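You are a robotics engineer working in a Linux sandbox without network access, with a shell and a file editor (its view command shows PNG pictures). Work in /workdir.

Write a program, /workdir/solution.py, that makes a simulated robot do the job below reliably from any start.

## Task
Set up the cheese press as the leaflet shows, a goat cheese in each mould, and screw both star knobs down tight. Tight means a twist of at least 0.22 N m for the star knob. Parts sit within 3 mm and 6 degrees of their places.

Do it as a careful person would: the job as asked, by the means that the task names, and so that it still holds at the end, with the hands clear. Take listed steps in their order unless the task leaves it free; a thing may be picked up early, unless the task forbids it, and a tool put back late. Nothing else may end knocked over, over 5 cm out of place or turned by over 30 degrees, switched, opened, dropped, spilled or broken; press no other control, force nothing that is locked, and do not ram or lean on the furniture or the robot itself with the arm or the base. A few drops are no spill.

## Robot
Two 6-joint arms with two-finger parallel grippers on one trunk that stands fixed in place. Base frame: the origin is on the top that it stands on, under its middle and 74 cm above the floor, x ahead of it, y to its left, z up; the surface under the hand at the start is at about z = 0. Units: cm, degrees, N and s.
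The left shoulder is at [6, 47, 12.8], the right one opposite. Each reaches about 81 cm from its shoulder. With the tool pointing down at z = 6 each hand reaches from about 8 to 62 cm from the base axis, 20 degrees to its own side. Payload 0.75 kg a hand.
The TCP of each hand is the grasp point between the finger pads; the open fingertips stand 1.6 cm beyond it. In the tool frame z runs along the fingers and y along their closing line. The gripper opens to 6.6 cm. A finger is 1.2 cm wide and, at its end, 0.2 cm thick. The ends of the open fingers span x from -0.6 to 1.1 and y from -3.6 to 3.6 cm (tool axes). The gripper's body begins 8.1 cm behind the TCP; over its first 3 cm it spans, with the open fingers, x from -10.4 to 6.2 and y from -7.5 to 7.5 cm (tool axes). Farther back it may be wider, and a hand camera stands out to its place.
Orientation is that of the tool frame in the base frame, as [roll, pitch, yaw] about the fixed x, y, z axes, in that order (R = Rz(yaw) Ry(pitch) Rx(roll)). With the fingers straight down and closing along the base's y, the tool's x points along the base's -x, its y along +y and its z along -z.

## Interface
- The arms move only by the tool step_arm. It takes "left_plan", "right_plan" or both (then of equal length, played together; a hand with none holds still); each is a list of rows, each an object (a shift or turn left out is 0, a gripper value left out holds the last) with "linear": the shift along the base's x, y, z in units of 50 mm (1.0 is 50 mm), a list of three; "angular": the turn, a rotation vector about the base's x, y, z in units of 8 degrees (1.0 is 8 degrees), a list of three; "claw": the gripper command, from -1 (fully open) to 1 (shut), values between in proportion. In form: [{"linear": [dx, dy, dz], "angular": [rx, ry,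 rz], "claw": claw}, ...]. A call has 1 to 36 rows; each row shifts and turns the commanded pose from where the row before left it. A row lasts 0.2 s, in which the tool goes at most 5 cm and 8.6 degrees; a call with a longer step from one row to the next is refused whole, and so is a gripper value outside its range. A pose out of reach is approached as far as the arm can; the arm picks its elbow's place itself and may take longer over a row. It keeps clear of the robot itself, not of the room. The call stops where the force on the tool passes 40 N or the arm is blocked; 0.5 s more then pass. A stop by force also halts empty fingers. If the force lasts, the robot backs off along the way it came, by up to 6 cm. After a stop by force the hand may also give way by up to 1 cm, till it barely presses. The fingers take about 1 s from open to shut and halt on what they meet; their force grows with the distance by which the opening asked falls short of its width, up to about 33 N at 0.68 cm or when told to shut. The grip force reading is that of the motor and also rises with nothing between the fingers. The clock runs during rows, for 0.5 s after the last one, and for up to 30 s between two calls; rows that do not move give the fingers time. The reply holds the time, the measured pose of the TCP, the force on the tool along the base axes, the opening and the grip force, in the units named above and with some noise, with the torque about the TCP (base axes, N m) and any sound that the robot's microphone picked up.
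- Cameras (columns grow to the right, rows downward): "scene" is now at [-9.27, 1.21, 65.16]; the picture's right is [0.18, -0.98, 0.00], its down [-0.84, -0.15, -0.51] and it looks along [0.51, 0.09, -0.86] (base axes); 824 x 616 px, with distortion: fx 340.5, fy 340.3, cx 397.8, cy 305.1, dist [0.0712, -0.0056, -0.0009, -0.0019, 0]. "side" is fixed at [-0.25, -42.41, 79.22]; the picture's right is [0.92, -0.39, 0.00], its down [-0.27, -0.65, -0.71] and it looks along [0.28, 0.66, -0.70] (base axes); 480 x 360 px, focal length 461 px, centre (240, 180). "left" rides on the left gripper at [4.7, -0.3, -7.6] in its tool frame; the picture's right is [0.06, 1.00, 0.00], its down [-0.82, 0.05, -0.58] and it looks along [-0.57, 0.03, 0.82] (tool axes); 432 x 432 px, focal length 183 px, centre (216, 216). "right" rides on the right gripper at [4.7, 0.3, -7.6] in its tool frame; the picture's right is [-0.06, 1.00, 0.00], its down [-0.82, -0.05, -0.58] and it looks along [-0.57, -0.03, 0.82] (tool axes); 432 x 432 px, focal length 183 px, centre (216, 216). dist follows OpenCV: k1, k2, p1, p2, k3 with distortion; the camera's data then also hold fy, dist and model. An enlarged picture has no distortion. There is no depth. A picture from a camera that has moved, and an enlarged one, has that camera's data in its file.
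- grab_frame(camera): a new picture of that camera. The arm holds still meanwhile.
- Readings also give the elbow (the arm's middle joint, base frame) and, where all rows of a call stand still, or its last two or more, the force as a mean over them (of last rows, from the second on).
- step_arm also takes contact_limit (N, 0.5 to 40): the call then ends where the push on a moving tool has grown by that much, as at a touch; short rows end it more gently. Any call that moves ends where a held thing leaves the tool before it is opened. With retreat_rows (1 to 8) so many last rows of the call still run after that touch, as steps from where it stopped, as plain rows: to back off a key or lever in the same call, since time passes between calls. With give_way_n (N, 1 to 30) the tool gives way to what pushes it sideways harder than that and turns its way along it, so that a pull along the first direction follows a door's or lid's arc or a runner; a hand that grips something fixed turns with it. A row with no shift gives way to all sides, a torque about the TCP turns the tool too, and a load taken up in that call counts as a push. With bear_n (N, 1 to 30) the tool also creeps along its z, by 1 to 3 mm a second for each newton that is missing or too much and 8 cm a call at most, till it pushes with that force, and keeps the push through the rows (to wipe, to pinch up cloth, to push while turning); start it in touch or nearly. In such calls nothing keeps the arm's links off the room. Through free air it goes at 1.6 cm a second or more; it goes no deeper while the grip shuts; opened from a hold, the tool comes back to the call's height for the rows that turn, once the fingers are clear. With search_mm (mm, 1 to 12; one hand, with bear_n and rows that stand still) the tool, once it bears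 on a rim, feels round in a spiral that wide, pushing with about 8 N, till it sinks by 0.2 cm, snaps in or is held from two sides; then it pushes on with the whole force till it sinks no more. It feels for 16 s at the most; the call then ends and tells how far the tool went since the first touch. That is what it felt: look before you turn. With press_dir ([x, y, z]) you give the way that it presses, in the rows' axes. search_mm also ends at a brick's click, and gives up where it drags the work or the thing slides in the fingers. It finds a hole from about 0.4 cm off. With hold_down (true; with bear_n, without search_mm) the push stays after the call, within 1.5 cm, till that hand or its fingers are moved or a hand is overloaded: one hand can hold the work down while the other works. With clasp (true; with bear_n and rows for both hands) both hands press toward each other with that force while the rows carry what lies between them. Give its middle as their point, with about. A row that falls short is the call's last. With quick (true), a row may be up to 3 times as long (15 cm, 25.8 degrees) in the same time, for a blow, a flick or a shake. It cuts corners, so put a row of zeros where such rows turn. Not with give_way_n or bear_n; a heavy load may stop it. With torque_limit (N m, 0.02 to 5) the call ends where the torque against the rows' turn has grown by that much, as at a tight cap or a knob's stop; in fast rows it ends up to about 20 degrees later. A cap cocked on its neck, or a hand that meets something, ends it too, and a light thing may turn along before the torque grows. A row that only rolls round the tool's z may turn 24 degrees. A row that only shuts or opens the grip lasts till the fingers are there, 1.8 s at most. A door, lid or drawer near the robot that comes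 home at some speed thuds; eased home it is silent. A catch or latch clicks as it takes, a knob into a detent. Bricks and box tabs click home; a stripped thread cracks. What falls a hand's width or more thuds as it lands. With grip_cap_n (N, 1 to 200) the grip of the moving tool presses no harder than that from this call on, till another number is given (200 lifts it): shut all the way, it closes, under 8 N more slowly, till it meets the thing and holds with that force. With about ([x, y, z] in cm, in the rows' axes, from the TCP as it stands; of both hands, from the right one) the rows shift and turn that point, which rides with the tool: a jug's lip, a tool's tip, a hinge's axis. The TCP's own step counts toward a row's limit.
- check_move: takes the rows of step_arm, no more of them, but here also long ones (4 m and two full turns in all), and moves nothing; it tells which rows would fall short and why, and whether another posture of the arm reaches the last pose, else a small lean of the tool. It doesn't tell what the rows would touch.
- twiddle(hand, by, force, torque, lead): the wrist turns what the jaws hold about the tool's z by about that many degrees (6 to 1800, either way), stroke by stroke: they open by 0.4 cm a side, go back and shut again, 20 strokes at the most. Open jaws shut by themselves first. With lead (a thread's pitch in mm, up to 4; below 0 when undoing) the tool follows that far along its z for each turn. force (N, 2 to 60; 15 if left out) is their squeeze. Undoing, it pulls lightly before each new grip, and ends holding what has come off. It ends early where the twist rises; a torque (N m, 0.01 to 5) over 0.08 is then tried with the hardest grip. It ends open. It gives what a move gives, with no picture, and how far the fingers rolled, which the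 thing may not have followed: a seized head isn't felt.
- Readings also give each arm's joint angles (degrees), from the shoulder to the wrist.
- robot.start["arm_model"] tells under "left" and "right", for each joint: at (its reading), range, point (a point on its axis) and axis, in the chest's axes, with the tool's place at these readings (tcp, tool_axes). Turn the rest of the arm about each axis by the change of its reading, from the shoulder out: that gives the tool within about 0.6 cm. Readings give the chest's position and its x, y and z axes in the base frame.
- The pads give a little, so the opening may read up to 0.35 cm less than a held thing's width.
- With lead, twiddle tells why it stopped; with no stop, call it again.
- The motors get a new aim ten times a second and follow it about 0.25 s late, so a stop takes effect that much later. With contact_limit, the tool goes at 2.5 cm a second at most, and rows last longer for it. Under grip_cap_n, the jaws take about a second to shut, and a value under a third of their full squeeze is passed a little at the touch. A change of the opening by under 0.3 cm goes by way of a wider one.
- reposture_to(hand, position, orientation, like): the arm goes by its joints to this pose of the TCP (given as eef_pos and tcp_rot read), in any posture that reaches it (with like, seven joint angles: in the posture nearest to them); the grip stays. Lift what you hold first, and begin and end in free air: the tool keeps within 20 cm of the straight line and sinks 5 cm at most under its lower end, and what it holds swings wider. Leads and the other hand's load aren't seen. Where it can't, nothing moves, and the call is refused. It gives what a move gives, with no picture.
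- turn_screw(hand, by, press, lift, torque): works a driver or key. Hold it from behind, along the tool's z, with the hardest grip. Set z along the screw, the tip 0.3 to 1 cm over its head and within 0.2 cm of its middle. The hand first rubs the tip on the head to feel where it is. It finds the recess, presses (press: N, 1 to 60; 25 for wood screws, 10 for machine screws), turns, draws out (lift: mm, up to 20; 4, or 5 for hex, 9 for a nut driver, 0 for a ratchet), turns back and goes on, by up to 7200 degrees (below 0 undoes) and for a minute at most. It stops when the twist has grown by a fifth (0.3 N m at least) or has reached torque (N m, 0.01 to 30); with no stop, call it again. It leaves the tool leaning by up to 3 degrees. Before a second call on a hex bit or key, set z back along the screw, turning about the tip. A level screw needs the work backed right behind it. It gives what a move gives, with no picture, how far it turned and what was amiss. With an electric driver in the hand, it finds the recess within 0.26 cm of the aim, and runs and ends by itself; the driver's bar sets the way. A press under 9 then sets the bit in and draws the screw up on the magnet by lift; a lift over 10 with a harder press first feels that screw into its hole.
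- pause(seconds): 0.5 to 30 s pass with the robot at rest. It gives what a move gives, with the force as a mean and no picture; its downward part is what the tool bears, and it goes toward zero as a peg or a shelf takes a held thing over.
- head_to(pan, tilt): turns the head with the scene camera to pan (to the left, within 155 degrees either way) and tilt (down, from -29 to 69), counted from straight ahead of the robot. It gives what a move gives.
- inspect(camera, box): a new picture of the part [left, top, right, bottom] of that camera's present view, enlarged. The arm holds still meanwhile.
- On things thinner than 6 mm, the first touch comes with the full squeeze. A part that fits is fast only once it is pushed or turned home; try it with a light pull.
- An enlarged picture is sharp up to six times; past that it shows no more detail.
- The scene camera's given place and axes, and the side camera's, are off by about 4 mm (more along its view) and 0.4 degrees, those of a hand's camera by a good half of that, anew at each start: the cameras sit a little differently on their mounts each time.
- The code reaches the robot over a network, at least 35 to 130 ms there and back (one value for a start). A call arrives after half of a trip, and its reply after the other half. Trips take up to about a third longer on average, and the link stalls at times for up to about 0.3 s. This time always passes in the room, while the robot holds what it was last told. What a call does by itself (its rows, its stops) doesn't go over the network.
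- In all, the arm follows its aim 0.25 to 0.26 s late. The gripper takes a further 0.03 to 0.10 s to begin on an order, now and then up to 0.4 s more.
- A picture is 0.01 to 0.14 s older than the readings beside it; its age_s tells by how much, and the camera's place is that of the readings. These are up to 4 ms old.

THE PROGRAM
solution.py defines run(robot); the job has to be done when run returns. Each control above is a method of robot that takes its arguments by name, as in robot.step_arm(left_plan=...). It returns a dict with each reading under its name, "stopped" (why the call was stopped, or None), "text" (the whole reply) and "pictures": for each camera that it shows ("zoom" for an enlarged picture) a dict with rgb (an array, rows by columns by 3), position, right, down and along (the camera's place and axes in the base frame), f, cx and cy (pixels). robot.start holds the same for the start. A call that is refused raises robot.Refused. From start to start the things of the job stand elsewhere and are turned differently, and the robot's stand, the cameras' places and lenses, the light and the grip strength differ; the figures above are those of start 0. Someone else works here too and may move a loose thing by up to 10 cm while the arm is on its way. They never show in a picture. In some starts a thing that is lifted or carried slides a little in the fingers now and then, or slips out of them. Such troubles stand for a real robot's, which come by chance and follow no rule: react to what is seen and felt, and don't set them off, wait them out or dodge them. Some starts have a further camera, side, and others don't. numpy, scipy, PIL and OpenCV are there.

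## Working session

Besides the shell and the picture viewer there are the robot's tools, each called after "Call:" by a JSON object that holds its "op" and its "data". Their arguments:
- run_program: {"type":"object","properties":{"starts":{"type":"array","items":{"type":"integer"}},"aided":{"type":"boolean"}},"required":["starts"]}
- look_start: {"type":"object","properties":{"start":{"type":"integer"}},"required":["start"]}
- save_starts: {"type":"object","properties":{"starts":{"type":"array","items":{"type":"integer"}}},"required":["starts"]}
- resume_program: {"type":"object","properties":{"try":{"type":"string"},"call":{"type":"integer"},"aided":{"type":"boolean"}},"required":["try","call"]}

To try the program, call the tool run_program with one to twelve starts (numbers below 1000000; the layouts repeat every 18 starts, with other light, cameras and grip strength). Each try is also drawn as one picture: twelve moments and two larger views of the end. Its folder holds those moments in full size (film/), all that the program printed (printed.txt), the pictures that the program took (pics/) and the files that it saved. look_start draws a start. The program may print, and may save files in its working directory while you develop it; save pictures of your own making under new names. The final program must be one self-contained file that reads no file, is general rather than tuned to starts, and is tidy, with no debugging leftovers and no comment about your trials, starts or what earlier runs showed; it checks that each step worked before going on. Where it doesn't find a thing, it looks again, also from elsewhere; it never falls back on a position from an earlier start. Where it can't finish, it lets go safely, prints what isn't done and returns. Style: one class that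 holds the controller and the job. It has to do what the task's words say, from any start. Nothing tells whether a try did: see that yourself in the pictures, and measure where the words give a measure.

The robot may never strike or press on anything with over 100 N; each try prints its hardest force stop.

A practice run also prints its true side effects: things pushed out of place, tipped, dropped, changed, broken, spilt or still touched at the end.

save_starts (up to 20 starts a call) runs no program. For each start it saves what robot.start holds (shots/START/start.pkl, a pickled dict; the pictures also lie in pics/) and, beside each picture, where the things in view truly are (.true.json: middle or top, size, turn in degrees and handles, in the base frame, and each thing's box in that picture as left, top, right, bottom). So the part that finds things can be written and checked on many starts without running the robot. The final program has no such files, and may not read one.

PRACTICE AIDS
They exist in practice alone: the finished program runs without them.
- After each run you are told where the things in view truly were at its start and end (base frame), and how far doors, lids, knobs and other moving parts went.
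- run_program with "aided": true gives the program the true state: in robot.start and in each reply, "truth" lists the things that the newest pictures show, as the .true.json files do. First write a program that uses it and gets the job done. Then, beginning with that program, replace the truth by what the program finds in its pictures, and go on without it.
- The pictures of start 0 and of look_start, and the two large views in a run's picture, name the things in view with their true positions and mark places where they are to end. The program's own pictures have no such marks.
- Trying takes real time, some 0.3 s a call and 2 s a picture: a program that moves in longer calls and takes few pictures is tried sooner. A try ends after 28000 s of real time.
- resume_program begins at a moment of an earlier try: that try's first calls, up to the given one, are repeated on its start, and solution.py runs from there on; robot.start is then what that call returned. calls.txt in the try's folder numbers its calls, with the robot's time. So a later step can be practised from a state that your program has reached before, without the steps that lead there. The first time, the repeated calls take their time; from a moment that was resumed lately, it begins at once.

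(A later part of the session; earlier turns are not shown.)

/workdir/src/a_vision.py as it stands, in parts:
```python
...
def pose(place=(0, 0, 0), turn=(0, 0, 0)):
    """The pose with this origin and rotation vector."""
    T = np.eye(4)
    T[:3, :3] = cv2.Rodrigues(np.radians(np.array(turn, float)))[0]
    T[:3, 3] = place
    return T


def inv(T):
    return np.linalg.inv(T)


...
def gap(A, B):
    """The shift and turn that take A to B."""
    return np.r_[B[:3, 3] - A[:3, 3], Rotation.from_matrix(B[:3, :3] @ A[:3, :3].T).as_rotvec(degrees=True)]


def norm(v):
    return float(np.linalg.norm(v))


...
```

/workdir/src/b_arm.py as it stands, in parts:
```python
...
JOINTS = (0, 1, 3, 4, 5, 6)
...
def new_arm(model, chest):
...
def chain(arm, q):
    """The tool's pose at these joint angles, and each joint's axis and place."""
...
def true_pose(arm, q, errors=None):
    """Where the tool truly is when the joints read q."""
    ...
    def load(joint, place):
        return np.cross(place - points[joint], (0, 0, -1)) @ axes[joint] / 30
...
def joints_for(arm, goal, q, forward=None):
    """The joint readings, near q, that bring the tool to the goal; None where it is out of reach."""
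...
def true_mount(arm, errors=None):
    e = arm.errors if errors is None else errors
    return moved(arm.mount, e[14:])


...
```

```bash
cd /workdir && cat src/b_arm.py dbg.py ld.py mont.py t3.py solution.py
```

```text
# ---------------------------------------------------------------- the arms

JOINTS = (0, 1, 3, 4, 5, 6)
# Cross-sections of a finger in the tool frame: z, least and greatest x, thickness.
FINGER = np.array([(1.6, -0.55, 0.6, 0.22), (-1.0, -1.0, 1.6, 1.1), (-3.4, -1.5, 2.6, 2.0), (-5.5, -2.3, 2.6, 3.2),
                   (-8.1, -2.3, 2.6, 3.2)])
TIP = 1.6
# How far an arm may differ from its readings: joint zeros, sag of three joints, the arm's place and lean,
# and the place and aim of the camera on its mount.
ARM_SPREAD = np.r_[[2.0, 2.0, 2.5, 3.5, 3.5, 3.5], [0.7, 1.5, 0.7], [0.5, 0.5, 0.4, 0.3, 0.3], [0.2] * 3, [0.25] * 3]


def new_arm(model, chest):
    axes = np.array([model['axis'][j] for j in JOINTS], float)
    tool = pose(model['tcp'])
    tool[:3, :3] = Rotation.from_matrix(np.array(model['tool_axes']).T).as_matrix()
    return Record(axes=axes / np.linalg.norm(axes, axis=1, keepdims=True), chest=pose(chest), tool=tool,
                  points=np.array([model['point'][j] for j in JOINTS], float),
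                  at=np.array([model['at'][j] for j in JOINTS], float),
                  limits=np.array([model['range'][j] for j in JOINTS], float),
                  errors=np.zeros(len(ARM_SPREAD)), doubt=np.diag(ARM_SPREAD ** 2), local=np.eye(4))


def chain(arm, q):
    """The tool's pose at these joint angles, and each joint's axis and place."""
    T, axes, points = arm.chest, [], []
    for axis, point, angle in zip(arm.axes, arm.points, q - arm.at):
        axes.append(T[:3, :3] @ axis)
        points.append(put(T, point))
        step = pose(turn=axis * angle)
        step[:3, 3] = point - step[:3, :3] @ point
        T = T @ step
    return T @ arm.tool, np.array(axes), np.array(points)


def jacobian(T, axes, points):
    return np.c_[np.radians(np.cross(axes, T[:3, 3] - points)), axes].T


def true_pose(arm, q, errors=None):
    """Where the tool truly is when the joints read q."""
    e = arm.errors if errors is None else errors
    T, axes, points = chain(arm, q)

    def load(joint, place):
        return np.cross(place - points[joint], (0, 0, -1)) @ axes[joint] / 30
    sag = [0, e[6] * (load(1, points[2]) + load(1, points[4])), e[7] * load(2, points[4]), 0, e[8] * load(4, T[:3, 3]), 0]
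    return moved(chain(arm, q + e[:6] + sag)[0], np.r_[e[9:14], 0], points[0])


def joints_for(arm, goal, q, forward=None):
    """The joint readings, near q, that bring the tool to the goal; None where it is out of reach."""
    q = np.array(q, float)
    for _ in range(25):
        T, axes, points = chain(arm, q)
        miss = gap(T if forward is None else forward(q), goal)
        if norm(miss[:3]) < 0.002 and norm(miss[3:]) < 0.01:
            return q
        J = jacobian(T, axes, points)
        step = np.linalg.solve(J.T @ J + 1e-5 * np.eye(6), J.T @ miss)
        q = np.clip(q + step * min(1, 30 / np.abs(step).max()), arm.limits[:, 0] + 3, arm.limits[:, 1] - 3)
    return None


def true_mount(arm, errors=None):
    e = arm.errors if errors is None else errors
    return moved(arm.mount, e[14:])


def learn(arm, measure, seen, noise):
    """Updates the arm's errors so that the pose which measure(errors) gives comes near the one seen."""
    for _ in range(2):
        prior = arm.errors if not _ else prior
        expected = measure(arm.errors)
        H = np.stack([gap(expected, measure(arm.errors + 0.01 * e)) * 100 for e in np.eye(len(prior))], 1)
        gain = arm.doubt @ H.T @ np.linalg.inv(H @ arm.doubt @ H.T + np.diag(np.square(noise)))
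        arm.errors = prior + gain @ (gap(expected, seen) + H @ (arm.errors - prior))
    arm.doubt = arm.doubt - gain @ H @ arm.doubt


def finger_corners(opening, side):
    return np.array([(x, side * (opening / 2 + y), z) for z, x0, x1, t in FINGER for x in (x0, x1) for y in (0, t)])


def mask_fingers(view, tool, opening):
    """Marks what the fingers cover in a hand camera's picture."""
    for side in (-1, 1):
        corners = put(tool, finger_corners(opening, side)[:-4])
        hull = cv2.convexHull(np.clip(project(view, corners), -9000, 9000).astype(np.int32))
        cv2.fillConvexPoly(view.free, hull, 0)
        cv2.polylines(view.free, [hull], True, 0, int(3 + view.f / 60))
import sys; sys.path.insert(0,'/workdir/src')
import numpy as np, cv2
exec(open("/workdir/src/a_vision.py").read()); exec(open("/workdir/src/b_arm.py").read())
np.set_printoptions(precision=2,suppress=True,linewidth=170)
NAMES={'press base':'base','drain plate':'plate','cheese mould':'mould','goat cheese':'cheese','follower':'follower','press bar':'bar','spring collar':'collar','spring':'spring','star knob':'knob'}
def truth_parts(things):
    return [new_part(NAMES[t['name']],pose((t['centre'][0],t['centre'][1],t['foot_top_z'][0]),(0,0,t['yaw']))) for t in things]
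def overlay(view,parts,others=None,k=1,gamma=0.8):
    im=np.clip((view.rgb/255)**gamma*255,0,255).astype(np.uint8)
    im[view.free==0]//=2
    if k!=1: im=cv2.resize(im,None,fx=k,fy=k,interpolation=cv2.INTER_CUBIC)
    for p in parts:
        l=outline(view,p,parts if others is None else others)
        if not len(l.P): continue
        off,cl=nearest_edges(view,p.kind,l,2)
        for (u,v),o,c in zip((l.uv+.5)*k-.5,off,cl):
            cv2.circle(im,(int(u*16),int(v*16)),12,(0,255,0) if c>0 and abs(o)<.9 else (255,0,255),-1,cv2.LINE_AA,4)
    return im
import pickle,glob,cv2,numpy as np
def load(run):
    d=pickle.load(open(f'runs/{run}/log.pkl','rb')); fs=sorted(f for f in glob.glob(f'runs/{run}/pics/*.png') if '/000_' not in f)
    assert len(fs)==len(d['log'])
    for l,f in zip(d['log'],fs): l['pic']['rgb']=np.ascontiguousarray(cv2.imread(f)[...,::-1])
    return d['log'],d['start']
import numpy as np, cv2
def mont(imgs, cols, path, w=None, labels=None):
    if w: imgs=[cv2.resize(i,(w,int(i.shape[0]*w/i.shape[1])),interpolation=cv2.INTER_AREA if i.shape[1]>w else cv2.INTER_CUBIC) for i in imgs]
    H=max(i.shape[0] for i in imgs); W=max(i.shape[1] for i in imgs)
    rows=(len(imgs)+cols-1)//cols
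    M=np.zeros((H*rows,W*cols,3),np.uint8)
    for k,i in enumerate(imgs):
        i=np.ascontiguousarray(np.clip(i,0,255).astype(np.uint8)).copy()
        if labels is not None: cv2.putText(i,str(labels[k]),(3,14),0,0.5,(255,0,255),1,cv2.LINE_AA)
        M[k//cols*H:k//cols*H+i.shape[0],k%cols*W:k%cols*W+i.shape[1]]=i
    cv2.imwrite(path,M[...,::-1])
from dbg import *
from ld import load
from mont import mont
import json,time,pickle
def tool(r,h):
    T=pose(r[h+'_eef_pos']); T[:3,:3]=Rotation.from_euler('xyz',r[h+'_tcp_rot'],degrees=True).as_matrix(); return T
ims=[]; OUT={}
for s in (3,4,8,9,13,17):
    L,st=load(f'005_start{s}')
    P=truth_parts(json.load(open(f'shots/{s}/pics/000_scene.true.json'))['things'])
    V=[new_view(l['pic']) for l in L if l['tag'] in('l','r')]
    for v in V:
        for p in P:
            if in_view(v,project(v,p.T[:3,3])[None])[0]: settle_on(v,p,P,0.9,1)
    fit(V,[(p,on_table(p.kind,.5)) for p in P],P,reaches=(6,4,2.5))
    fit(V,[(p,on_table(p.kind,.5)) for p in P],P,camera=[0,0,.6,.4,.4,0],reaches=(3,2,2))
    OUT[s]=dict(parts=P,scene=V[0].T,obs=[])
    for h in('left','right'):
        arm=new_arm(st['arm_model'][h],st['chest position']); first=True; t0=time.time(); res=[]
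        for l in L:
            if l['cam']!=h: continue
            v=new_view(l['pic']); Tt=tool(l['read'],h)
            if first: arm.mount=inv(Tt)@v.T
            q=joints_for(arm,v.T@inv(arm.mount),np.array(l['read'][h+'_joint angles'])[list(JOINTS)])
            cam=lambda e:true_pose(arm,q,e)@true_mount(arm,e)
            v.T=cam(arm.errors); mask_fingers(v,v.T@inv(true_mount(arm)),6.6); C0=v.T
            if first:
                m,sc=search(v,P,P,(0,0,0,8,8,8),v.T[:3,3],4000); v.T=inv(m)@v.T
                fit([v],[(p,np.zeros(6)) for p in P],P,camera=[1,1,1,2,2,2],reaches=(7,5,4))
            else:
                m,sc=search(v,P,P,(.8,.8,.6,0,0,0),v.T[:3,3]); v.T=inv(m)@v.T
            fit([v],[(p,np.zeros(6)) for p in P],P,camera=[.4]*3+[.7]*3)
            score=sum(p.score*p.shown for p in P)/sum(p.shown for p in P)
            res.append((l['tag'],gap(C0,v.T),score)); OUT[s]['obs'].append(dict(h=h,tag=l['tag'],q=q,T=v.T,n=l['n'],score=score,F=l['read'][h+'_contact_force']))
            if l['tag']=='b' or first: learn(arm,cam,v.T,[.12]*3+[.2]*3)
            first=False
            if s==13 and l['tag']=='z': ims.append(overlay(v,P,k=2))
        OUT[s][h]=arm
        print(s,h,round(time.time()-t0,1),arm.errors[:9],arm.errors[9:14],arm.errors[14:])
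        print('   min score',round(min(r[2] for r in res),2),'a-miss mm',np.array([norm(r[1][:3])*10 for r in res if r[0]=='a']).round(1),'deg',np.array([norm(r[1][3:]) for r in res if r[0]=='a']).round(1))
pickle.dump(OUT,open('t3.pkl','wb'))
mont(ims,2,'pics/a.png')
import numpy as np, time, os, pickle
from scipy.spatial.transform import Rotation as Rot
def run(robot):
    log=[]
    st={'r':robot.start,'n':0}
    def pose(h):
        r=st['r']; return np.array(r[h+'_eef_pos']), Rot.from_euler('xyz',r[h+'_tcp_rot'],degrees=True)
    def rows(h,p,R):
        p0,R0=pose(h); d=np.array(p)-p0; w=(R*R0.inv()).as_rotvec(degrees=True)
        n=int(max(1,np.ceil(np.linalg.norm(d)/3.5),np.ceil(np.linalg.norm(w)/8)))
        return [{'linear':(d/5/n).tolist(),'angular':(w/8/n).tolist()}]*n
    def go(h,p,yaw,tx=0,ty=0):
        R=Rot.from_euler('xyz',[tx,ty,0],degrees=True)*Rot.from_euler('xyz',[180,0,180+yaw],degrees=True)
        st['r']=robot.step_arm(**{h+'_plan':rows(h,p,R)})
        if st['r']['stopped']: print(st['r']['stopped'])
    def shot(cam,box,tag=''):
        r=robot.inspect(camera=cam,box=box) if box else robot.grab_frame(camera=cam)
        pic=dict(list(r['pictures'].values())[0]); pic.pop('rgb'); st['n']+=1
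        log.append(dict(n=st['n'],tag=tag,cam=cam,box=box,pic=pic,read={k:v for k,v in st['r'].items() if k not in('pictures','truth','text')},truth=r.get('truth')))
    def px(pic,P):
        q=np.array([pic['right'],pic['down'],pic['along']])@(np.array(P)-pic['position']); return q[:2]/q[2]*pic['f']+[pic['cx'],pic['cy']]
    def zoom(P,k,tag):
        u,v=px(log[0]['pic'],P); w=412/k; h=308/k
        u=np.clip(u,w,824-w); v=np.clip(v,h,616-h)
        shot('scene',[int(u-w),int(v-h),int(u+w),int(v+h)],tag)
    go('right',[32,-40,28],0); go('left',[30,49,28],0)
    st['r']=robot.head_to(pan=12,tilt=56)
    shot('scene',None,'full'); zoom([27,12,3],2,'wide'); zoom([28,31,3],3,'l'); zoom([28,-3,3],3,'r')
    F=[0,0,432,432]
    for h,P in (('left',[([28,38,18],0),([26,42,13],-40),([33,28,16],20),([38,15,12],-45),([38,6,12],-50),([19,5,24],-85),([20,19,25],-70),([20,19,25],0)]),
                ('right',[([34,-8,20],40),([38,-3,12],50),([20,-7,25],70),([20,-7,25],20),([19,5,24],80)])):
        for p,y in P:
            go(h,p,y); shot(h,F,'a')
            if y in(-50,50,70,-70): shot(h,F,'a2')
            st['r']=robot.pause(seconds=1.5); shot(h,F,'b')
            if y in(-70,70):
                zoom(np.add(p,[0,0,8]),4,'hand')
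                for d in ([0,0,1],[0,0,-1],[1,0,0],[-1,0,0],[0,1,0],[0,-1,0],[-1,0,0],[0,-1,0],[0,0,1]):
                    st['r']=robot.step_arm(**{h+'_plan':[{'linear':(np.array(d)/10).tolist()}]*2}); shot(h,F,'step')
                shot(h,[130,60,302,232],'z')
        if h=='left':
            go(h,[28,10,24],0); zoom([28,10,33],4,'hand'); go(h,[28,10,24],-90); zoom([28,10,33],4,'hand')
            go(h,[30,49,28],0)
    pickle.dump(dict(log=log,start={k:v for k,v in robot.start.items() if k!='pictures'}),open('log.pkl','wb'))
    print('\n'*1500)
```

View /workdir/pics/a.png

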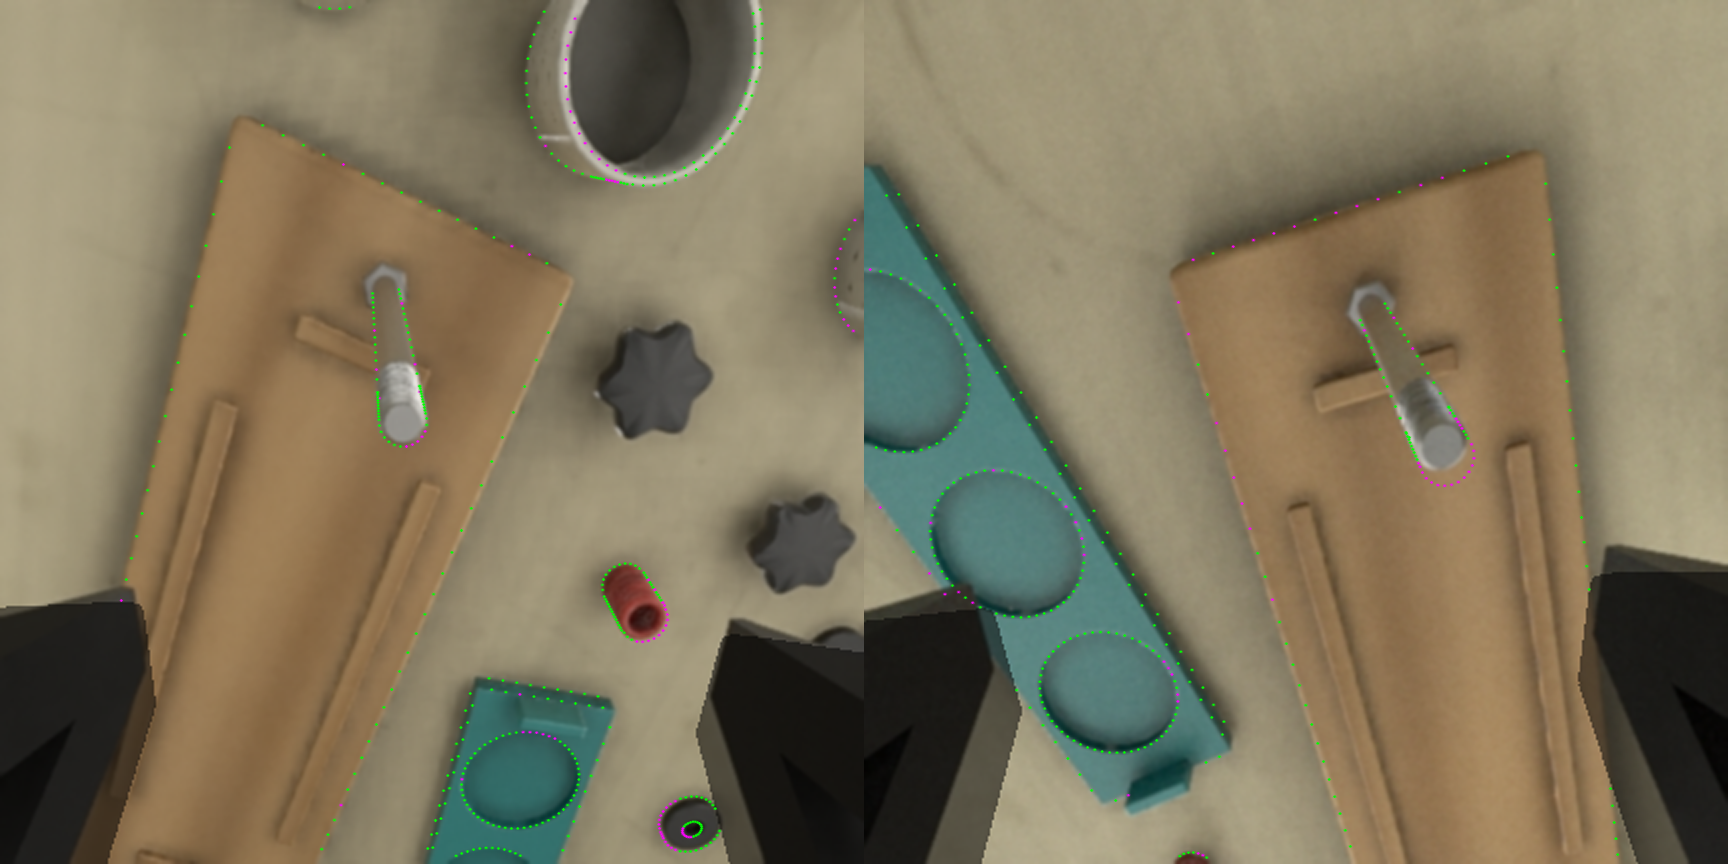

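View /workdir/start0/pics/000_scene.png

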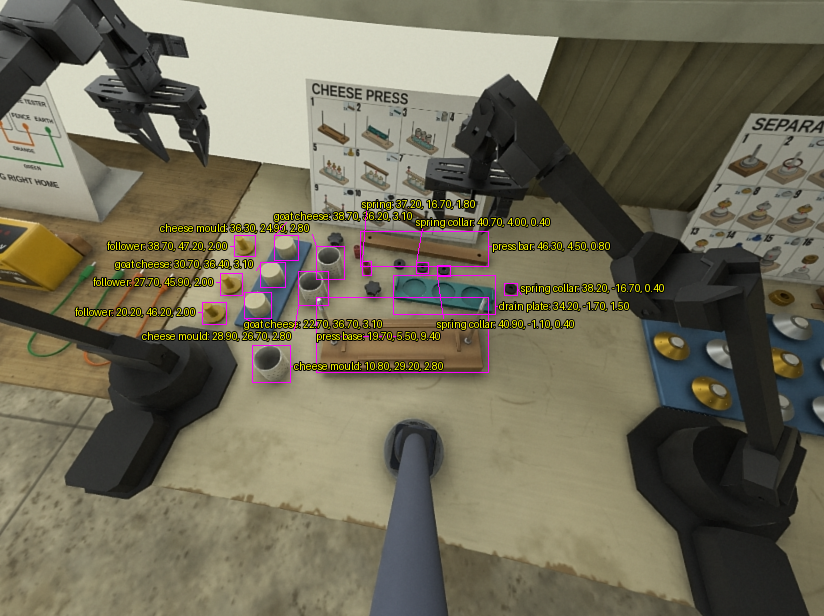

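```bash
cd /workdir && cat > t4.py <<'E'
from dbg import *
import pickle
O=pickle.load(open('t3.pkl','rb'))
for s in (3,9,13):
  for h in ('left','right'):
    arm=O[s][h]; print(s,h)
    for o in O[s]['obs']:
        if o['h']!=h: continue
        C=true_pose(arm,o['q'])@true_mount(arm)
        g=gap(C@inv(true_mount(arm)),o['T']@inv(true_mount(arm)))
        print('  ',o['tag'].ljust(4),o['q'].round(2),(g[:3]*10).round(1),g[3:].round(2),round(o['score'],2))
E
python t4.py | head -110
```

```text
3 left
   a    [ 22.33 -23.37 121.45  -0.08  81.47  22.  ] [ 0.1 -0.2 -0.2] [-0.   -0.06 -0.08] 0.87
   b    [ 22.34 -23.35 121.52  -0.08  81.43  22.  ] [ 0.3 -0.1 -0.2] [-0.   -0.02 -0.06] 0.88
   a    [ 14.19 -25.72 134.67   0.29  71.54 -25.81] [0.2 0.4 0. ] [ 0.1   0.08 -0.03] 0.82
   b    [ 14.18 -25.77 134.77   0.28  71.49 -25.81] [ 0.   0.3 -0. ] [ 0.12  0.   -0.01] 0.8
   a    [ 35.27  -4.13 108.3   -0.61  76.26  54.9 ] [ 0.1 -0.4 -0.1] [-0.05  0.02 -0.04] 0.89
   b    [ 35.27  -4.01 108.17  -0.6   76.31  54.98] [ 0.3 -0.5 -0.2] [-0.03  0.08  0.02] 0.89
   a    [44.61 20.58 82.57  0.18 77.26 -0.13] [-0.6  0.3 -0.2] [-0.03  0.   -0.01] 0.82
   b    [44.62 20.67 82.48  0.19 77.28 -0.13] [-0.6  0.2 -0.2] [ 0.02 -0.03 -0.01] 0.84
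   a    [52.13 35.21 58.68  0.19 86.19  1.67] [-0.9  0.3 -0.2] [-0.19 -0.19 -0.08] 0.87
   a2   [52.12 35.21 58.63  0.19 86.22  1.67] [-0.8  0.1 -0.2] [-0.2  -0.16 -0.07] 0.88
   b    [52.13 35.26 58.55  0.19 86.23  1.68] [-0.9  0.1 -0.1] [-0.18 -0.23 -0.04] 0.88
   a    [ 72.74  18.48  64.51   0.08  98.38 -11.88] [ 0.9 -0.8  0.2] [0.34 0.21 0.22] 0.85
   b    [ 72.78  18.36  64.53   0.05  98.37 -11.85] [ 1.2 -0.9  0.3] [0.27 0.23 0.21] 0.85
   a    [63.44 -8.84 93.76 -0.03 94.19 -7.05] [-0.2  0.9  0.1] [ 0.   -0.01 -0.02] 0.85
   a2   [63.44 -8.84 93.78 -0.03 94.18 -7.05] [-0.3  1.1  0.2] [ 0.01  0.02 -0.05] 0.85
   b    [63.44 -8.88 93.83 -0.04 94.22 -7.05] [-0.4  1.1 -0.2] [ 0.   -0.03 -0.04] 0.86
   step [63.34 -8.95 92.58 -0.04 95.98 -7.05] [-0.1  0.7  0. ] [ 0.02 -0.01 -0.02] 0.86
   step [63.34 -8.94 93.64 -0.04 94.58 -7.05] [-0.2  1.  -0. ] [ 0.06 -0.02 -0.01] 0.86
   step [61.78 -8.95 93.65 -0.05 94.45 -8.52] [-0.2  1.   0.1] [ 0.03  0.01 -0.02] 0.87
   step [63.14 -8.93 93.79 -0.05 94.46 -7.25] [-0.2  0.9  0.1] [0.04 0.03 0.  ] 0.87
   step [ 62.53 -10.45  95.37  -0.04  94.43  -7.75] [-0.2  0.9  0. ] [ 0.05 -0.   -0.01] 0.88
   step [63.07 -9.9  94.59 -0.06 94.46 -7.27] [-0.4  0.8 -0. ] [ 0.05 -0.   -0.04] 0.87
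   step [64.82 -9.9  94.73 -0.09 94.4  -5.54] [-0.   1.   0.3] [ 0.02  0.08 -0.02] 0.86
   step [65.6  -8.93 93.62 -0.09 94.38 -4.81] [-0.4  1.1  0.1] [ 0.03  0.01 -0.04] 0.87
   step [65.63 -8.64 91.4  -0.1  96.14 -4.78] [0.3 0.6 0.6] [ 0.1   0.12 -0.  ] 0.88
   z    [65.63 -8.64 91.38 -0.1  96.16 -4.78] [-0.3  1.1 -0.3] [-0.02 -0.06  0.04] 0.86
   a    [63.97 -8.53 94.9  -0.67 93.8  63.48] [ 0.3 -0.3  0.8] [-0.08  0.11  0.01] 0.85
   b    [63.97 -8.51 94.99 -0.66 93.75 63.49] [ 0.2 -0.1  0.7] [-0.09  0.09 -0.  ] 0.86
3 right
   a    [54.44 24.44 62.03  0.28 93.81 14.11] [-0.7  0.  -0.5] [ 0.15 -0.21  0.05] 0.97
   b    [54.46 24.54 61.71  0.24 93.99 14.12] [-0.7  0.1 -0.5] [ 0.15 -0.26  0.03] 0.95
   a    [53.98 41.64 47.28  0.13 91.63  3.93] [0.8 0.4 0.6] [-0.11  0.3  -0.1 ] 0.87
   a2   [53.98 41.64 47.29  0.13 91.62  3.93] [0.8 0.5 0.6] [-0.08  0.24 -0.1 ] 0.87
   b    [53.98 41.65 47.24  0.14 91.61  3.94] [0.4 0.8 0.4] [-0.22  0.05 -0.18] 0.89
   a    [70.5  14.61 67.01  0.08 98.75  0.38] [0.4 0.8 1.2] [-0.13  0.11 -0.01] 0.79
   a2   [70.5  14.62 67.    0.08 98.78  0.38] [0.6 0.4 0.8] [-0.06  0.1   0.03] 0.78
   b    [70.5  14.55 67.09  0.07 98.8   0.38] [0.5 0.6 1. ] [-0.09  0.1   0.02] 0.79
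   step [ 70.49  14.51  65.43   0.08 100.82   0.38] [0.3 0.3 0.6] [0.   0.01 0.06] 0.78
   step [70.54 14.51 67.19  0.04 98.95  0.41] [0.6 0.2 0.9] [-0.04  0.1   0.02] 0.8
   step [69.37 14.45 67.04  0.08 98.89 -0.67] [0.6 0.7 0.8] [-0.07  0.06  0.04] 0.81
   step [70.28 14.43 67.48  0.07 98.75  0.04] [0.5 0.  0.9] [-0.04  0.08  0.04] 0.79
   step [70.68 15.21 65.29  0.06 99.31  0.47] [0.6 0.8 1.2] [-0.1   0.11 -0.  ] 0.79
   step [70.59 14.61 67.06  0.07 98.98  0.49] [0.5 0.  0.9] [-0.04  0.08  0.04] 0.8
   step [71.59 13.8  68.29  0.07 98.56  1.35] [0.9 0.8 1.3] [-0.14  0.18 -0.  ] 0.77
   step [71.37 11.75 71.06  0.06 97.77  1.28] [0.8 0.2 1. ] [-0.07  0.11  0.05] 0.76
   step [71.38 11.67 69.52  0.05 99.46  1.25] [ 0.6 -0.   0.7] [0.01 0.03 0.07] 0.76
   z    [71.38 11.67 69.5   0.06 99.48  1.26] [1.2 2.1 1.4] [-0.34  0.18 -0.09] 0.83
   a    [71.37 12.8  67.92 -1.27 99.29 50.91] [ 0.7 -0.1 -0.8] [-0.04  0.1   0.04] 0.88
   b    [71.37 12.82 67.82 -1.29 99.28 50.92] [ 0.8 -0.1 -0.6] [-0.02  0.12  0.04] 0.9
   a    [ 74.99  44.49  17.6    0.57 117.97   4.87] [ 0.2 -1.2 -0.2] [-0.07  0.13  0.04] 0.83
   b    [ 74.98  44.51  17.61   0.58 117.94   4.86] [ 0.  -1.2 -0. ] [-0.09  0.13  0.02] 0.84
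9 left
   a    [ 22.59 -23.24 121.85  -0.34  80.82  22.  ] [0.  0.2 0.4] [ 0.03  0.03 -0.05] 0.85
   b    [ 22.6  -23.21 121.91  -0.37  80.76  22.02] [0.1 0.2 0.2] [ 0.04  0.   -0.05] 0.84
   a    [ 14.42 -25.17 134.05  -0.05  72.03 -25.33] [-0.2 -0.4 -0.1] [ 0.07 -0.1   0.03] 0.82
   b    [ 14.4  -25.2  134.11  -0.04  72.   -25.34] [-0.1 -0.4 -0.1] [ 0.05 -0.07  0.03] 0.83
   a    [ 35.58  -4.28 108.28  -0.78  76.45  55.81] [0.4 0.8 0.6] [-0.02  0.05  0.05] 0.88
   b    [ 35.64  -4.28 108.25  -0.85  76.43  55.86] [0.5 0.7 0.6] [-0.02  0.05  0.07] 0.91
   a    [44.29 21.05 82.35  0.81 77.2  -0.51] [ 0.6 -0.1  0.1] [-0.13  0.24  0.01] 0.75
   b    [44.29 21.09 82.27  0.81 77.21 -0.53] [ 0.6 -0.1  0.1] [-0.17  0.26  0.01] 0.75
   a    [51.81 34.71 59.23 -0.02 86.21  1.01] [-0.5 -0.6 -0.4] [-0.03 -0.29 -0.04] 0.84
   a2   [51.81 34.72 59.21 -0.03 86.21  1.01] [-0.3 -0.8 -0.4] [-0.01 -0.26 -0.02] 0.85
   b    [51.81 34.78 59.09 -0.05 86.25  1.01] [-0.2 -0.7 -0.4] [-0.08 -0.18 -0.03] 0.84
   a    [ 72.74  18.26  65.09   0.15  98.11 -11.86] [ 0.1 -0.1 -0.4] [ 0.09  0.03 -0.04] 0.87
   b    [ 72.75  18.19  65.02   0.16  98.17 -11.9 ] [0.3 0.2 0.2] [ 0.01  0.08 -0.08] 0.85
   a    [63.56 -8.37 92.86 -0.26 94.55 -6.91] [-1.3 -0.1 -0.6] [ 0.06 -0.16  0.  ] 0.84
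   a2   [63.55 -8.36 92.85 -0.3  94.55 -6.88] [-0.8  0.  -0.3] [ 0.05 -0.06 -0.01] 0.83
   b    [63.56 -8.39 92.89 -0.33 94.57 -6.85] [-0.9 -0.  -0.5] [ 0.07 -0.12  0.01] 0.82
   step [63.53 -8.47 91.87 -0.34 96.24 -6.81] [-1.2 -0.3 -1. ] [ 0.11 -0.2   0.03] 0.83
   step [63.58 -8.48 93.45 -0.34 94.42 -6.57] [-1.2  0.1 -0.6] [ 0.02 -0.21  0.01] 0.83
   step [62.31 -8.44 93.46 -0.37 94.3  -7.79] [-1.3  0.  -0.4] [ 0.   -0.21 -0.01] 0.83
   step [63.49 -8.52 93.62 -0.36 94.32 -6.7 ] [-0.7 -0.  -0.3] [ 0.03 -0.07  0.03] 0.82
   step [ 63.11 -10.26  95.19  -0.33  94.27  -7.04] [-0.9 -0.4  0. ] [ 0.07 -0.11  0.04] 0.82
   step [63.54 -9.5  93.99 -0.35 94.49 -6.64] [-0.8 -0.1 -0.5] [ 0.03 -0.16  0.02] 0.83
   step [65.08 -9.52 94.12 -0.4  94.48 -5.13] [-1.3 -0.1 -0.7] [ 0.08 -0.17  0.05] 0.84
   step [65.95 -8.67 93.36 -0.43 94.41 -4.22] [-0.7 -0.5 -0.3] [ 0.14 -0.07  0.03] 0.84
   step [65.98 -8.23 91.03 -0.42 96.12 -4.19] [-0.4 -0.2 -0.4] [ 0.1  -0.03  0.08] 0.84
   z    [65.98 -8.24 91.02 -0.42 96.14 -4.2 ] [-1.7  0.2 -1.5] [-0.02 -0.35  0.03] 0.8
   a    [64.11 -8.27 94.4  -1.01 93.92 63.5 ] [-1.1 -0.5 -0.7] [ 0.18 -0.25  0.06] 0.85
   b    [64.04 -8.26 94.47 -0.96 93.93 63.58] [-0.4  0.3 -0.4] [ 0.07 -0.07  0.09] 0.85
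9 right
   a    [55.15 24.45 61.39 -0.22 94.49 15.28] [-0.9  0.2 -0.3] [ 0.12 -0.16  0.07] 0.94
   b    [55.15 24.55 61.24 -0.22 94.52 15.29] [-0.2 -0.3 -0.2] [0.29 0.04 0.09] 0.92
   a    [53.75 41.48 47.79  0.2  91.05  3.85] [-0.5  0.7  0.4] [-0.23 -0.27 -0.02] 0.91
   a2   [53.74 41.48 47.77  0.2  91.04  3.84] [-0.6  0.9  0.4] [-0.2  -0.32 -0.03] 0.92
   b    [53.74 41.54 47.64  0.21 91.03  3.85] [-0.2  0.9  0.4] [-0.19 -0.16 -0.03] 0.91
   a    [70.6  14.85 66.93  0.17 98.09  0.58] [ 0.2 -1.1 -1.3] [ 0.09 -0.1   0.03] 0.81
   a2   [70.6  14.85 66.93  0.18 98.1   0.58] [ 0.3 -1.2 -1.3] [ 0.1  -0.1   0.03] 0.81
   b    [70.6  14.8  66.98  0.18 98.13  0.58] [ 0.2 -0.9 -0.6] [ 0.02 -0.06  0.01] 0.81
   step [ 70.57  14.75  65.38   0.18 100.58   0.58] [ 0.  -0.9 -0.4] [ 0.01 -0.03  0.04] 0.81
   step [70.57 14.76 66.36  0.18 99.31  0.55] [ 0.4 -1.3 -1. ] [ 0.1  -0.08  0.05] 0.8
   step [69.43 14.71 66.45  0.19 99.22 -0.62] [ 0.1 -0.7 -0.6] [ 0.01 -0.05 -0.02] 0.82
   step [70.5  14.73 66.78  0.17 99.05  0.46] [ 0.1 -1.  -0.7] [ 0.02 -0.08  0.  ] 0.81
   step [70.74 15.2  65.07  0.17 99.44  0.75] [-0.2 -0.7 -0.5] [ 0.03 -0.07  0.02] 0.8
   step [70.61 14.88 66.81  0.18 98.92  0.63] [ 0.3 -1.1 -0.5] [ 0.03 -0.02  0.02] 0.81
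   step [71.6  13.82 68.21  0.18 98.62  1.53] [ 0.2 -1.  -0.8] [ 0.03 -0.07  0.03] 0.79
   step [71.53 11.92 70.89  0.16 97.77  1.45] [ 0.2 -1.3 -1. ] [ 0.08 -0.08  0.05] 0.8
   step [71.49 11.9  69.09  0.15 99.5   1.39] [-0.1 -0.9 -0.8] [ 0.01 -0.03 -0.01] 0.81
   z    [71.49 11.9  69.07  0.15 99.52  1.39] [-0.5 -0.9 -1.9] [ 0.13 -0.24  0.01] 0.84
   a    [71.39 12.84 67.69 -1.26 99.35 50.81] [0.6 0.4 0.5] [-0.15  0.13 -0.1 ] 0.88
   b    [71.37 12.88 67.6  -1.27 99.34 50.8 ] [1.2 0.6 1. ] [-0.24  0.23 -0.07] 0.88
   a    [ 74.9   45.11  16.19   0.36 119.1    5.5 ] [ 0.2 -0.5 -0.7] [-0.08  0.04 -0.05] 0.81
   b    [ 74.92  45.11  16.18   0.37 119.07   5.51] [ 0.2 -0.4 -0.4] [-0.08  0.04 -0.05] 0.81
13 left
   a    [ 22.91 -23.56 121.43  -0.81  81.01  22.99] [-0.1 -0.2  0.1] [-0.01 -0.07 -0.01] 0.86
   b    [ 22.92 -23.54 121.49  -0.84  80.96  23.02] [-0.3 -0.4  0. ] [-0.02 -0.1   0.  ] 0.86
   a    [ 13.49 -25.45 134.16   0.37  71.8  -26.68] [0.1 0.1 0.1] [ 0.09 -0.03  0.01] 0.84
   b    [ 13.49 -25.46 134.18   0.37  71.79 -26.67] [0.  0.1 0. ] [ 0.07 -0.04  0.01] 0.85
   a    [ 35.33  -4.04 108.47  -0.6   76.13  55.36] [-0.1 -0.5 -0. ] [ 0.01  0.14 -0.01] 0.91
```

```bash
cd /workdir && cat > p_fric.py <<'E'

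import pickle
def run(robot):
    S=robot.start; log=[]
    arms={h:new_arm(S['arm_model'][h],S['chest position']) for h in ('left','right')}
    st={'r':S}
    def tool(h):
        r=st['r']; T=pose(r[h+'_eef_pos']); T[:3,:3]=Rotation.from_euler('xyz',r[h+'_tcp_rot'],degrees=True).as_matrix(); return T
    def down(p,yaw): return pose(p,(0,0,yaw))@pose(turn=(0,180,0))
    def row(A,B):
        g=gap(A,B); return {'linear':(g[:3]/5).tolist(),'angular':(g[3:]/8).tolist()}
    def go(h,T):
        g=gap(tool(h),T); n=int(max(1,np.ceil(norm(g[:3])/3.5),np.ceil(norm(g[3:])/8)))
        st['r']=robot.step_arm(**{h+'_plan':[{'linear':(g[:3]/5/n).tolist(),'angular':(g[3:]/8/n).tolist()}]*n})
    def q(h): return np.array(st['r'][h+'_joint angles'])[list(JOINTS)]
    go('right',down([32,-40,28],0)); go('left',down([30,49,28],0))
    goals={'left':down([22,20,24],-60),'right':down([22,-14,24],60)}
    C={}
    for h in arms:
        go(h,goals[h])
        print(robot.check_move(**{h+'_plan':[{'linear':[0,0,0.1]}]})['text'])
        print(robot.check_move(**{h+'_plan':[{'linear':[10,0,0.1]}]})['text'])
        t=st['r']['clock']
        st['r']=robot.reposture_to(hand=h,position=goals[h][:3,3].tolist(),orientation=Rotation.from_matrix(goals[h][:3,:3]).as_euler('xyz',degrees=True).tolist(),like=st['r'][h+'_joint angles'])
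        print(st['r']['clock']-t,st['r']['text'])
        C[h]=joints_for(arms[h],goals[h],q(h))
    C0={h:C[h].copy() for h in C}
    def play(seq,tag):
        plans={}
        for h in arms:
            plans[h+'_plan']=[]
            for d in seq:
                n=C0[h]+d
                plans[h+'_plan'].append(row(chain(arms[h],C[h])[0],chain(arms[h],n)[0])); C[h]=n
        st['r']=robot.step_arm(**plans)
        log.append(dict(tag=tag,t=st['r']['clock'],d=seq[-1],**{h:dict(c=C[h].copy(),q=q(h),T=tool(h),F=st['r'][h+'_contact_force']) for h in arms}))
    one=np.array([1,1,-1,1,1,1.])
    for a in np.r_[np.arange(0,1.6,.15),np.arange(1.5,-1.6,-.15),np.arange(-1.5,1.6,.3)]: play([one*a],'ramp')
    for k in range(4): play([one*1.5]*5,'wait')
    for rep in range(2):
      for start in (2,-2):
        for amps,hold in ((np.linspace(1.2,.1,12),2),(np.linspace(1.2,.1,24),1),(np.linspace(1.2,.1,8),2)):
            play([one*start]*2,'off')
            play([one*a*(-1)**k for k,a in enumerate(amps) for _ in range(hold)]+[one*0],'dither%d'%len(amps))
    pickle.dump(dict(log=log,arms=arms and {h:vars(a) for h,a in arms.items()}),open('log.pkl','wb'))
    print('\n'*1500)
E
cat src/a_vision.py src/b_arm.py p_fric.py > solution.py; python -c "
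import pickle;d=pickle.load(open('shots/0/start.pkl','rb'));print(d['arm_model']['left']);print(d['text'][:1500])"
```

```text
{'at': [1.58, -9.49, 0.0, 91.73, -0.15, 98.61, 1.5], 'range': [[-175.0, 175.0], [-104.0, 70.0], [0.0, 0.0], [2.0, 178.0], [-175.0, 175.0], [-105.0, 126.0], [-175.0, 175.0]], 'point': [[6.0, 47.0, -4.8], [6.0, 47.0, 0.0], [6.0, 47.0, 0.0], [6.92, 46.97, 30.57], [26.73, 46.43, 33.28], [36.64, 46.16, 34.63], [36.49, 46.19, 24.16]], 'axis': [[0.0, 0.0, -1.0], [0.0275, 0.9996, 0.0], [0.0, 0.0, 0.0], [0.0275, 0.9996, 0.0], [-0.9905, 0.0273, -0.1351], [0.0272, 0.9996, 0.0025], [0.0146, -0.0029, 0.9999]], 'slides': [False, False, False, False, False, False, False], 'tcp': [36.35, 46.21, 14.66], 'tool_axes': [[-0.9999, 0.0002, 0.0138], [0.0003, 1.0, 0.0029], [-0.0138, 0.0029, -0.9999]]}
clock: 0.0
left_eef_pos: [36.36, 46.21, 27.45]
left_tcp_rot: [179.8, -0.8, -180.0]
left_contact_force: [0.1, -0.5, -0.2]
left_torque: [-0.04, -0.03, 0.04]
left_opening: 6.6
left_finger_force: 0.2
left_joint angles: [1.6, -9.5, 0.0, 91.7, -0.1, 98.6, 1.5]
left_elbow: [6.91, 46.99, 43.41]
right_eef_pos: [35.25, -3.04, 21.99]
right_tcp_rot: [-179.7, -0.2, -179.8]
right_contact_force: [1.5, 1.1, 1.0]
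right_torque: [-0.03, 0.01, -0.03]
right_opening: 6.6
right_finger_force: 0.2
right_joint angles: [56.4, 46.0, 0.0, 19.1, 0.0, 115.3, 56.1]
right_elbow: [20.21, -25.6, 29.41]
chest position: [-0.0, -0.01, 12.81]
chest axes: [[1.0, 0.0, 0.0], [0.0, 1.0, 0.0], [0.0, 0.0, 1.0]]
head pan, tilt: [10.1, 59.0]
```

Call:
{"op": "run_program", "data": {"starts": [3,8,13]}}

```text
start 3: the program ran to its end; ended at 127 s after 81 calls; force stops 0; side effects: none; picture: runs/006_start3/film.png
truly, at the start (base frame, cm): press base middle [17.5, 4.7, 9.4], turned -108.0 degrees; drain plate middle [33.5, 0.4, 1.5], turned -87.0 degrees; cheese mould middle [18.3, 26.1, 2.8], turned -88.0 degrees; goat cheese middle [20.5, 36.0, 3.1], turned -90.0 degrees; follower middle [20.0, 45.3, 2.0], turned -52.0 degrees; cheese mould middle [26.3, 27.0, 2.8], turned -85.0 degrees; goat cheese middle [28.5, 36.0, 3.1], turned -90.0 degrees; follower middle [30.0, 47.2, 2.0], turned -87.0 degrees; cheese mould middle [36.3, 26.1, 2.8], turned -96.0 degrees; goat cheese middle [36.5, 36.0, 3.1], turned -90.0 degrees; follower middle [39.5, 49.0, 2.0], turned -112.0 degrees; press bar middle [46.8, 1.9, 0.8], turned -90.0 degrees; spring collar middle [37.3, -15.2, 0.4], turned -95.0 degrees; spring collar middle [41.4, 3.4, 0.4], turned -99.0 degrees; spring middle [40.3, 15.4, 1.8], turned -86.0 degrees; spring collar middle [41.1, -2.6, 0.4], turned -104.0 degrees
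truly, at the end (base frame, cm): press base middle [17.5, 4.7, 9.4], turned -108.0 degrees; drain plate middle [33.5, 0.4, 1.5], turned -87.0 degrees; cheese mould middle [18.3, 26.1, 2.8], turned -88.0 degrees; goat cheese middle [20.5, 36.0, 3.1], turned -90.0 degrees; follower middle [20.0, 45.3, 2.0], turned -52.0 degrees; cheese mould middle [26.3, 27.0, 2.8], turned -85.0 degrees; goat cheese middle [28.5, 36.0, 3.1], turned -90.0 degrees; follower middle [30.0, 47.2, 2.0], turned -87.0 degrees; cheese mould middle [36.3, 26.1, 2.8], turned -96.0 degrees; goat cheese middle [36.5, 36.0, 3.1], turned -90.0 degrees; follower middle [39.5, 49.0, 2.0], turned -112.0 degrees; press bar middle [46.8, 1.9, 0.8], turned -90.0 degrees; spring collar middle [37.3, -15.2, 0.4], turned -95.0 degrees; spring collar middle [41.4, 3.4, 0.4], turned -99.0 degrees; spring middle [40.3, 15.4, 1.8], turned -86.0 degrees; spring collar middle [41.1, -2.6, 0.4], turned -104.0 degrees
12.81]
chest axes: [[1.0, 0.0, 0.0], [0.0, 1.0, 0.0], [0.0, 0.0, 1.0]]
head pan, tilt: [14.1, 56.9]
every row is in reach
right hand would fall short: row 1 (row 1: joint 5 at its end (1 is at the shoulder); short by 25.8 cm and 0.0 degrees; no clear posture reaches the last pose from here)
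1.0 clock: 11.4
left_eef_pos: [21.8, 20.13, 23.59]
left_tcp_rot: [-180.0, -0.7, 119.9]
left_contact_force: [-2.4, 1.6, -0.7]
left_torque: [0.14, 0.14, 0.01]
left_opening: 6.59
left_finger_force: 0.1
left_joint angles: [59.5, -8.5, 0.0, 98.1, 0.0, 91.2, -0.6]
left_elbow: [6.69, 45.8, 43.38]
right_eef_pos: [21.91, -14.19, 23.36]
right_tcp_rot: [180.0, -1.0, -120.0]
right_contact_force: [-3.2, -8.4, -4.6]
right_torque: [0.17, -0.02, 0.04]
right_opening: 6.59
right_finger_force: 0.1
right_joint angles: [64.0, 1.7, 0.0, 86.9, 0.1, 92.4, 4.0]
right_elbow: [9.0, -40.91, 42.61]
chest position: [-0.0, -0.02, 12.81]
chest axes: [[1.0, 0.0, 0.0], [0.0, 1.0, 0.0], [0.0, 0.0, 1.0]]
head pan, tilt: [14.1, 56.9]

start 8: the program ran to its end; ended at 123 s after 81 calls; force stops 0; side effects: none; picture: runs/006_start8/film.png
truly, at the start (base frame, cm): press base middle [16.9, 3.4, 9.4], turned -74.0 degrees; drain plate middle [33.0, 0.2, 1.5], turned -94.0 degrees; cheese mould middle [16.7, 26.0, 2.8], turned -65.0 degrees; goat cheese middle [19.0, 36.3, 3.1], turned -89.0 degrees; follower middle [20.3, 46.6, 2.0], turned -64.0 degrees; cheese mould middle [25.5, 26.5, 2.8], turned -69.0 degrees; goat cheese middle [27.0, 36.5, 3.1], turned -89.0 degrees; follower middle [28.7, 45.3, 2.0], turned -94.0 degrees; cheese mould middle [34.4, 26.5, 2.8], turned -97.0 degrees; goat cheese middle [35.0, 36.7, 3.1], turned -89.0 degrees; follower middle [37.0, 49.8, 2.0], turned -118.0 degrees; press bar middle [46.5, -0.2, 0.8], turned -91.0 degrees; spring collar middle [29.6, -21.0, 0.4], turned -103.0 degrees; spring collar middle [40.2, 3.6, 0.4], turned -81.0 degrees; spring middle [39.6, 15.4, 1.8], turned -123.0 degrees; spring collar middle [40.7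, -1.5, 0.4], turned -90.0 degrees
truly, at the end (base frame, cm): press base middle [16.9, 3.4, 9.4], turned -74.0 degrees; drain plate middle [33.0, 0.2, 1.5], turned -94.0 degrees; cheese mould middle [16.7, 26.0, 2.8], turned -65.0 degrees; goat cheese middle [19.0, 36.3, 3.1], turned -89.0 degrees; follower middle [20.3, 46.6, 2.0], turned -64.0 degrees; cheese mould middle [25.5, 26.5, 2.8], turned -69.0 degrees; goat cheese middle [27.0, 36.5, 3.1], turned -89.0 degrees; follower middle [28.7, 45.3, 2.0], turned -94.0 degrees; cheese mould middle [34.4, 26.5, 2.8], turned -97.0 degrees; goat cheese middle [35.0, 36.7, 3.1], turned -89.0 degrees; follower middle [37.0, 49.8, 2.0], turned -118.0 degrees; press bar middle [46.5, -0.2, 0.8], turned -91.0 degrees; spring collar middle [29.6, -21.0, 0.4], turned -103.0 degrees; spring collar middle [40.2, 3.6, 0.4], turned -81.0 degrees; spring middle [39.6, 15.4, 1.8], turned -123.0 degrees; spring collar middle [40.7, -1.5, 0.4], turned -90.0 degrees
, 12.79]
chest axes: [[1.0, 0.0, 0.0], [0.0, 1.0, 0.0], [0.0, 0.0, 1.0]]
head pan, tilt: [24.9, 57.0]
every row is in reach
right hand would fall short: row 1 (row 1: the arm is stretched; short by 25.9 cm and 0.0 degrees; no clear posture reaches the last pose from here)
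0.9000000000000004 clock: 10.9
left_eef_pos: [21.83, 20.14, 23.54]
left_tcp_rot: [-179.8, -0.6, 120.1]
left_contact_force: [-3.5, 4.1, -2.7]
left_torque: [-0.09, -0.09, 0.01]
left_opening: 6.59
left_finger_force: 0.1
left_joint angles: [59.4, -8.5, 0.0, 98.3, 0.2, 90.9, -0.6]
left_elbow: [6.69, 45.79, 43.39]
right_eef_pos: [21.89, -14.25, 23.45]
right_tcp_rot: [-179.9, -0.8, -120.1]
right_contact_force: [-3.8, -6.2, -3.4]
right_torque: [0.08, 0.02, 0.02]
right_opening: 6.59
right_finger_force: 0.0
right_joint angles: [64.1, 1.5, 0.0, 87.0, -0.1, 92.4, 4.2]
right_elbow: [8.88, -41.0, 42.61]
chest position: [-0.0, -0.0, 12.79]
chest axes: [[1.0, 0.0, 0.0], [0.0, 1.0, 0.0], [0.0, 0.0, 1.0]]
head pan, tilt: [24.9, 57.0]

start 13: the program ran to its end; ended at 120 s after 81 calls; force stops 0; side effects: none; picture: runs/006_start13/film.png
truly, at the start (base frame, cm): press base middle [17.8, 5.7, 9.4], turned -94.0 degrees; drain plate middle [31.1, -4.6, 1.5], turned -84.0 degrees; cheese mould middle [14.5, 27.6, 2.8], turned -93.0 degrees; goat cheese middle [21.7, 36.6, 3.1], turned -91.0 degrees; follower middle [19.1, 49.1, 2.0], turned -125.0 degrees; cheese mould middle [23.7, 26.4, 2.8], turned -92.0 degrees; goat cheese middle [29.7, 36.4, 3.1], turned -91.0 degrees; follower middle [30.0, 46.7, 2.0], turned -87.0 degrees; cheese mould middle [35.6, 25.2, 2.8], turned -92.0 degrees; goat cheese middle [37.7, 36.2, 3.1], turned -91.0 degrees; follower middle [38.9, 46.2, 2.0], turned -74.0 degrees; press bar middle [47.0, 4.5, 0.8], turned -90.0 degrees; spring collar middle [41.4, -11.9, 0.4], turned -93.0 degrees; spring collar middle [39.6, 1.5, 0.4], turned -97.0 degrees; spring middle [31.1, 11.7, 1.8], turned -114.0 degrees; spring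 collar middle [41.6, -3.9, 0.4], turned -83.0 degrees
truly, at the end (base frame, cm): press base middle [17.8, 5.7, 9.4], turned -94.0 degrees; drain plate middle [31.1, -4.6, 1.5], turned -84.0 degrees; cheese mould middle [14.5, 27.6, 2.8], turned -93.0 degrees; goat cheese middle [21.7, 36.6, 3.1], turned -91.0 degrees; follower middle [19.1, 49.1, 2.0], turned -125.0 degrees; cheese mould middle [23.7, 26.4, 2.8], turned -92.0 degrees; goat cheese middle [29.7, 36.4, 3.1], turned -91.0 degrees; follower middle [30.0, 46.7, 2.0], turned -87.0 degrees; cheese mould middle [35.6, 25.2, 2.8], turned -92.0 degrees; goat cheese middle [37.7, 36.2, 3.1], turned -91.0 degrees; follower middle [38.9, 46.2, 2.0], turned -74.0 degrees; press bar middle [47.0, 4.5, 0.8], turned -90.0 degrees; spring collar middle [41.4, -11.9, 0.4], turned -93.0 degrees; spring collar middle [39.6, 1.5, 0.4], turned -97.0 degrees; spring middle [31.1, 11.7, 1.8], turned -114.0 degrees; spring collar middle [41.6, -3.9, 0.4], turned -83.0 degrees
0, 0.0, 12.82]
chest axes: [[1.0, 0.0, 0.0], [0.0, 1.0, 0.0], [0.0, 0.0, 1.0]]
head pan, tilt: [15.6, 57.0]
every row is in reach
right hand would fall short: row 1 (row 1: the arm is stretched; short by 26.3 cm and 0.0 degrees; no clear posture reaches the last pose from here)
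0.7999999999999989 clock: 8.7
left_eef_pos: [21.9, 20.16, 23.5]
left_tcp_rot: [179.9, -0.8, 120.1]
left_contact_force: [-3.6, 4.6, -4.8]
left_torque: [-0.16, -0.19, -0.01]
left_opening: 6.6
left_finger_force: 0.1
left_joint angles: [59.4, -8.5, 0.0, 98.2, -0.1, 91.1, -0.5]
left_elbow: [6.81, 45.7, 43.39]
right_eef_pos: [21.98, -14.18, 23.43]
right_tcp_rot: [-179.9, -1.0, -120.0]
right_contact_force: [-2.7, -6.6, -3.5]
right_torque: [0.13, 0.02, -0.01]
right_opening: 6.6
right_finger_force: 0.2
right_joint angles: [64.1, 1.7, 0.0, 86.8, 0.0, 92.5, 4.1]
right_elbow: [9.0, -40.79, 42.59]
chest position: [-0.0, 0.0, 12.82]
chest axes: [[1.0, 0.0, 0.0], [0.0, 1.0, 0.0], [0.0, 0.0, 1.0]]
head pan, tilt: [15.6, 57.0]
```

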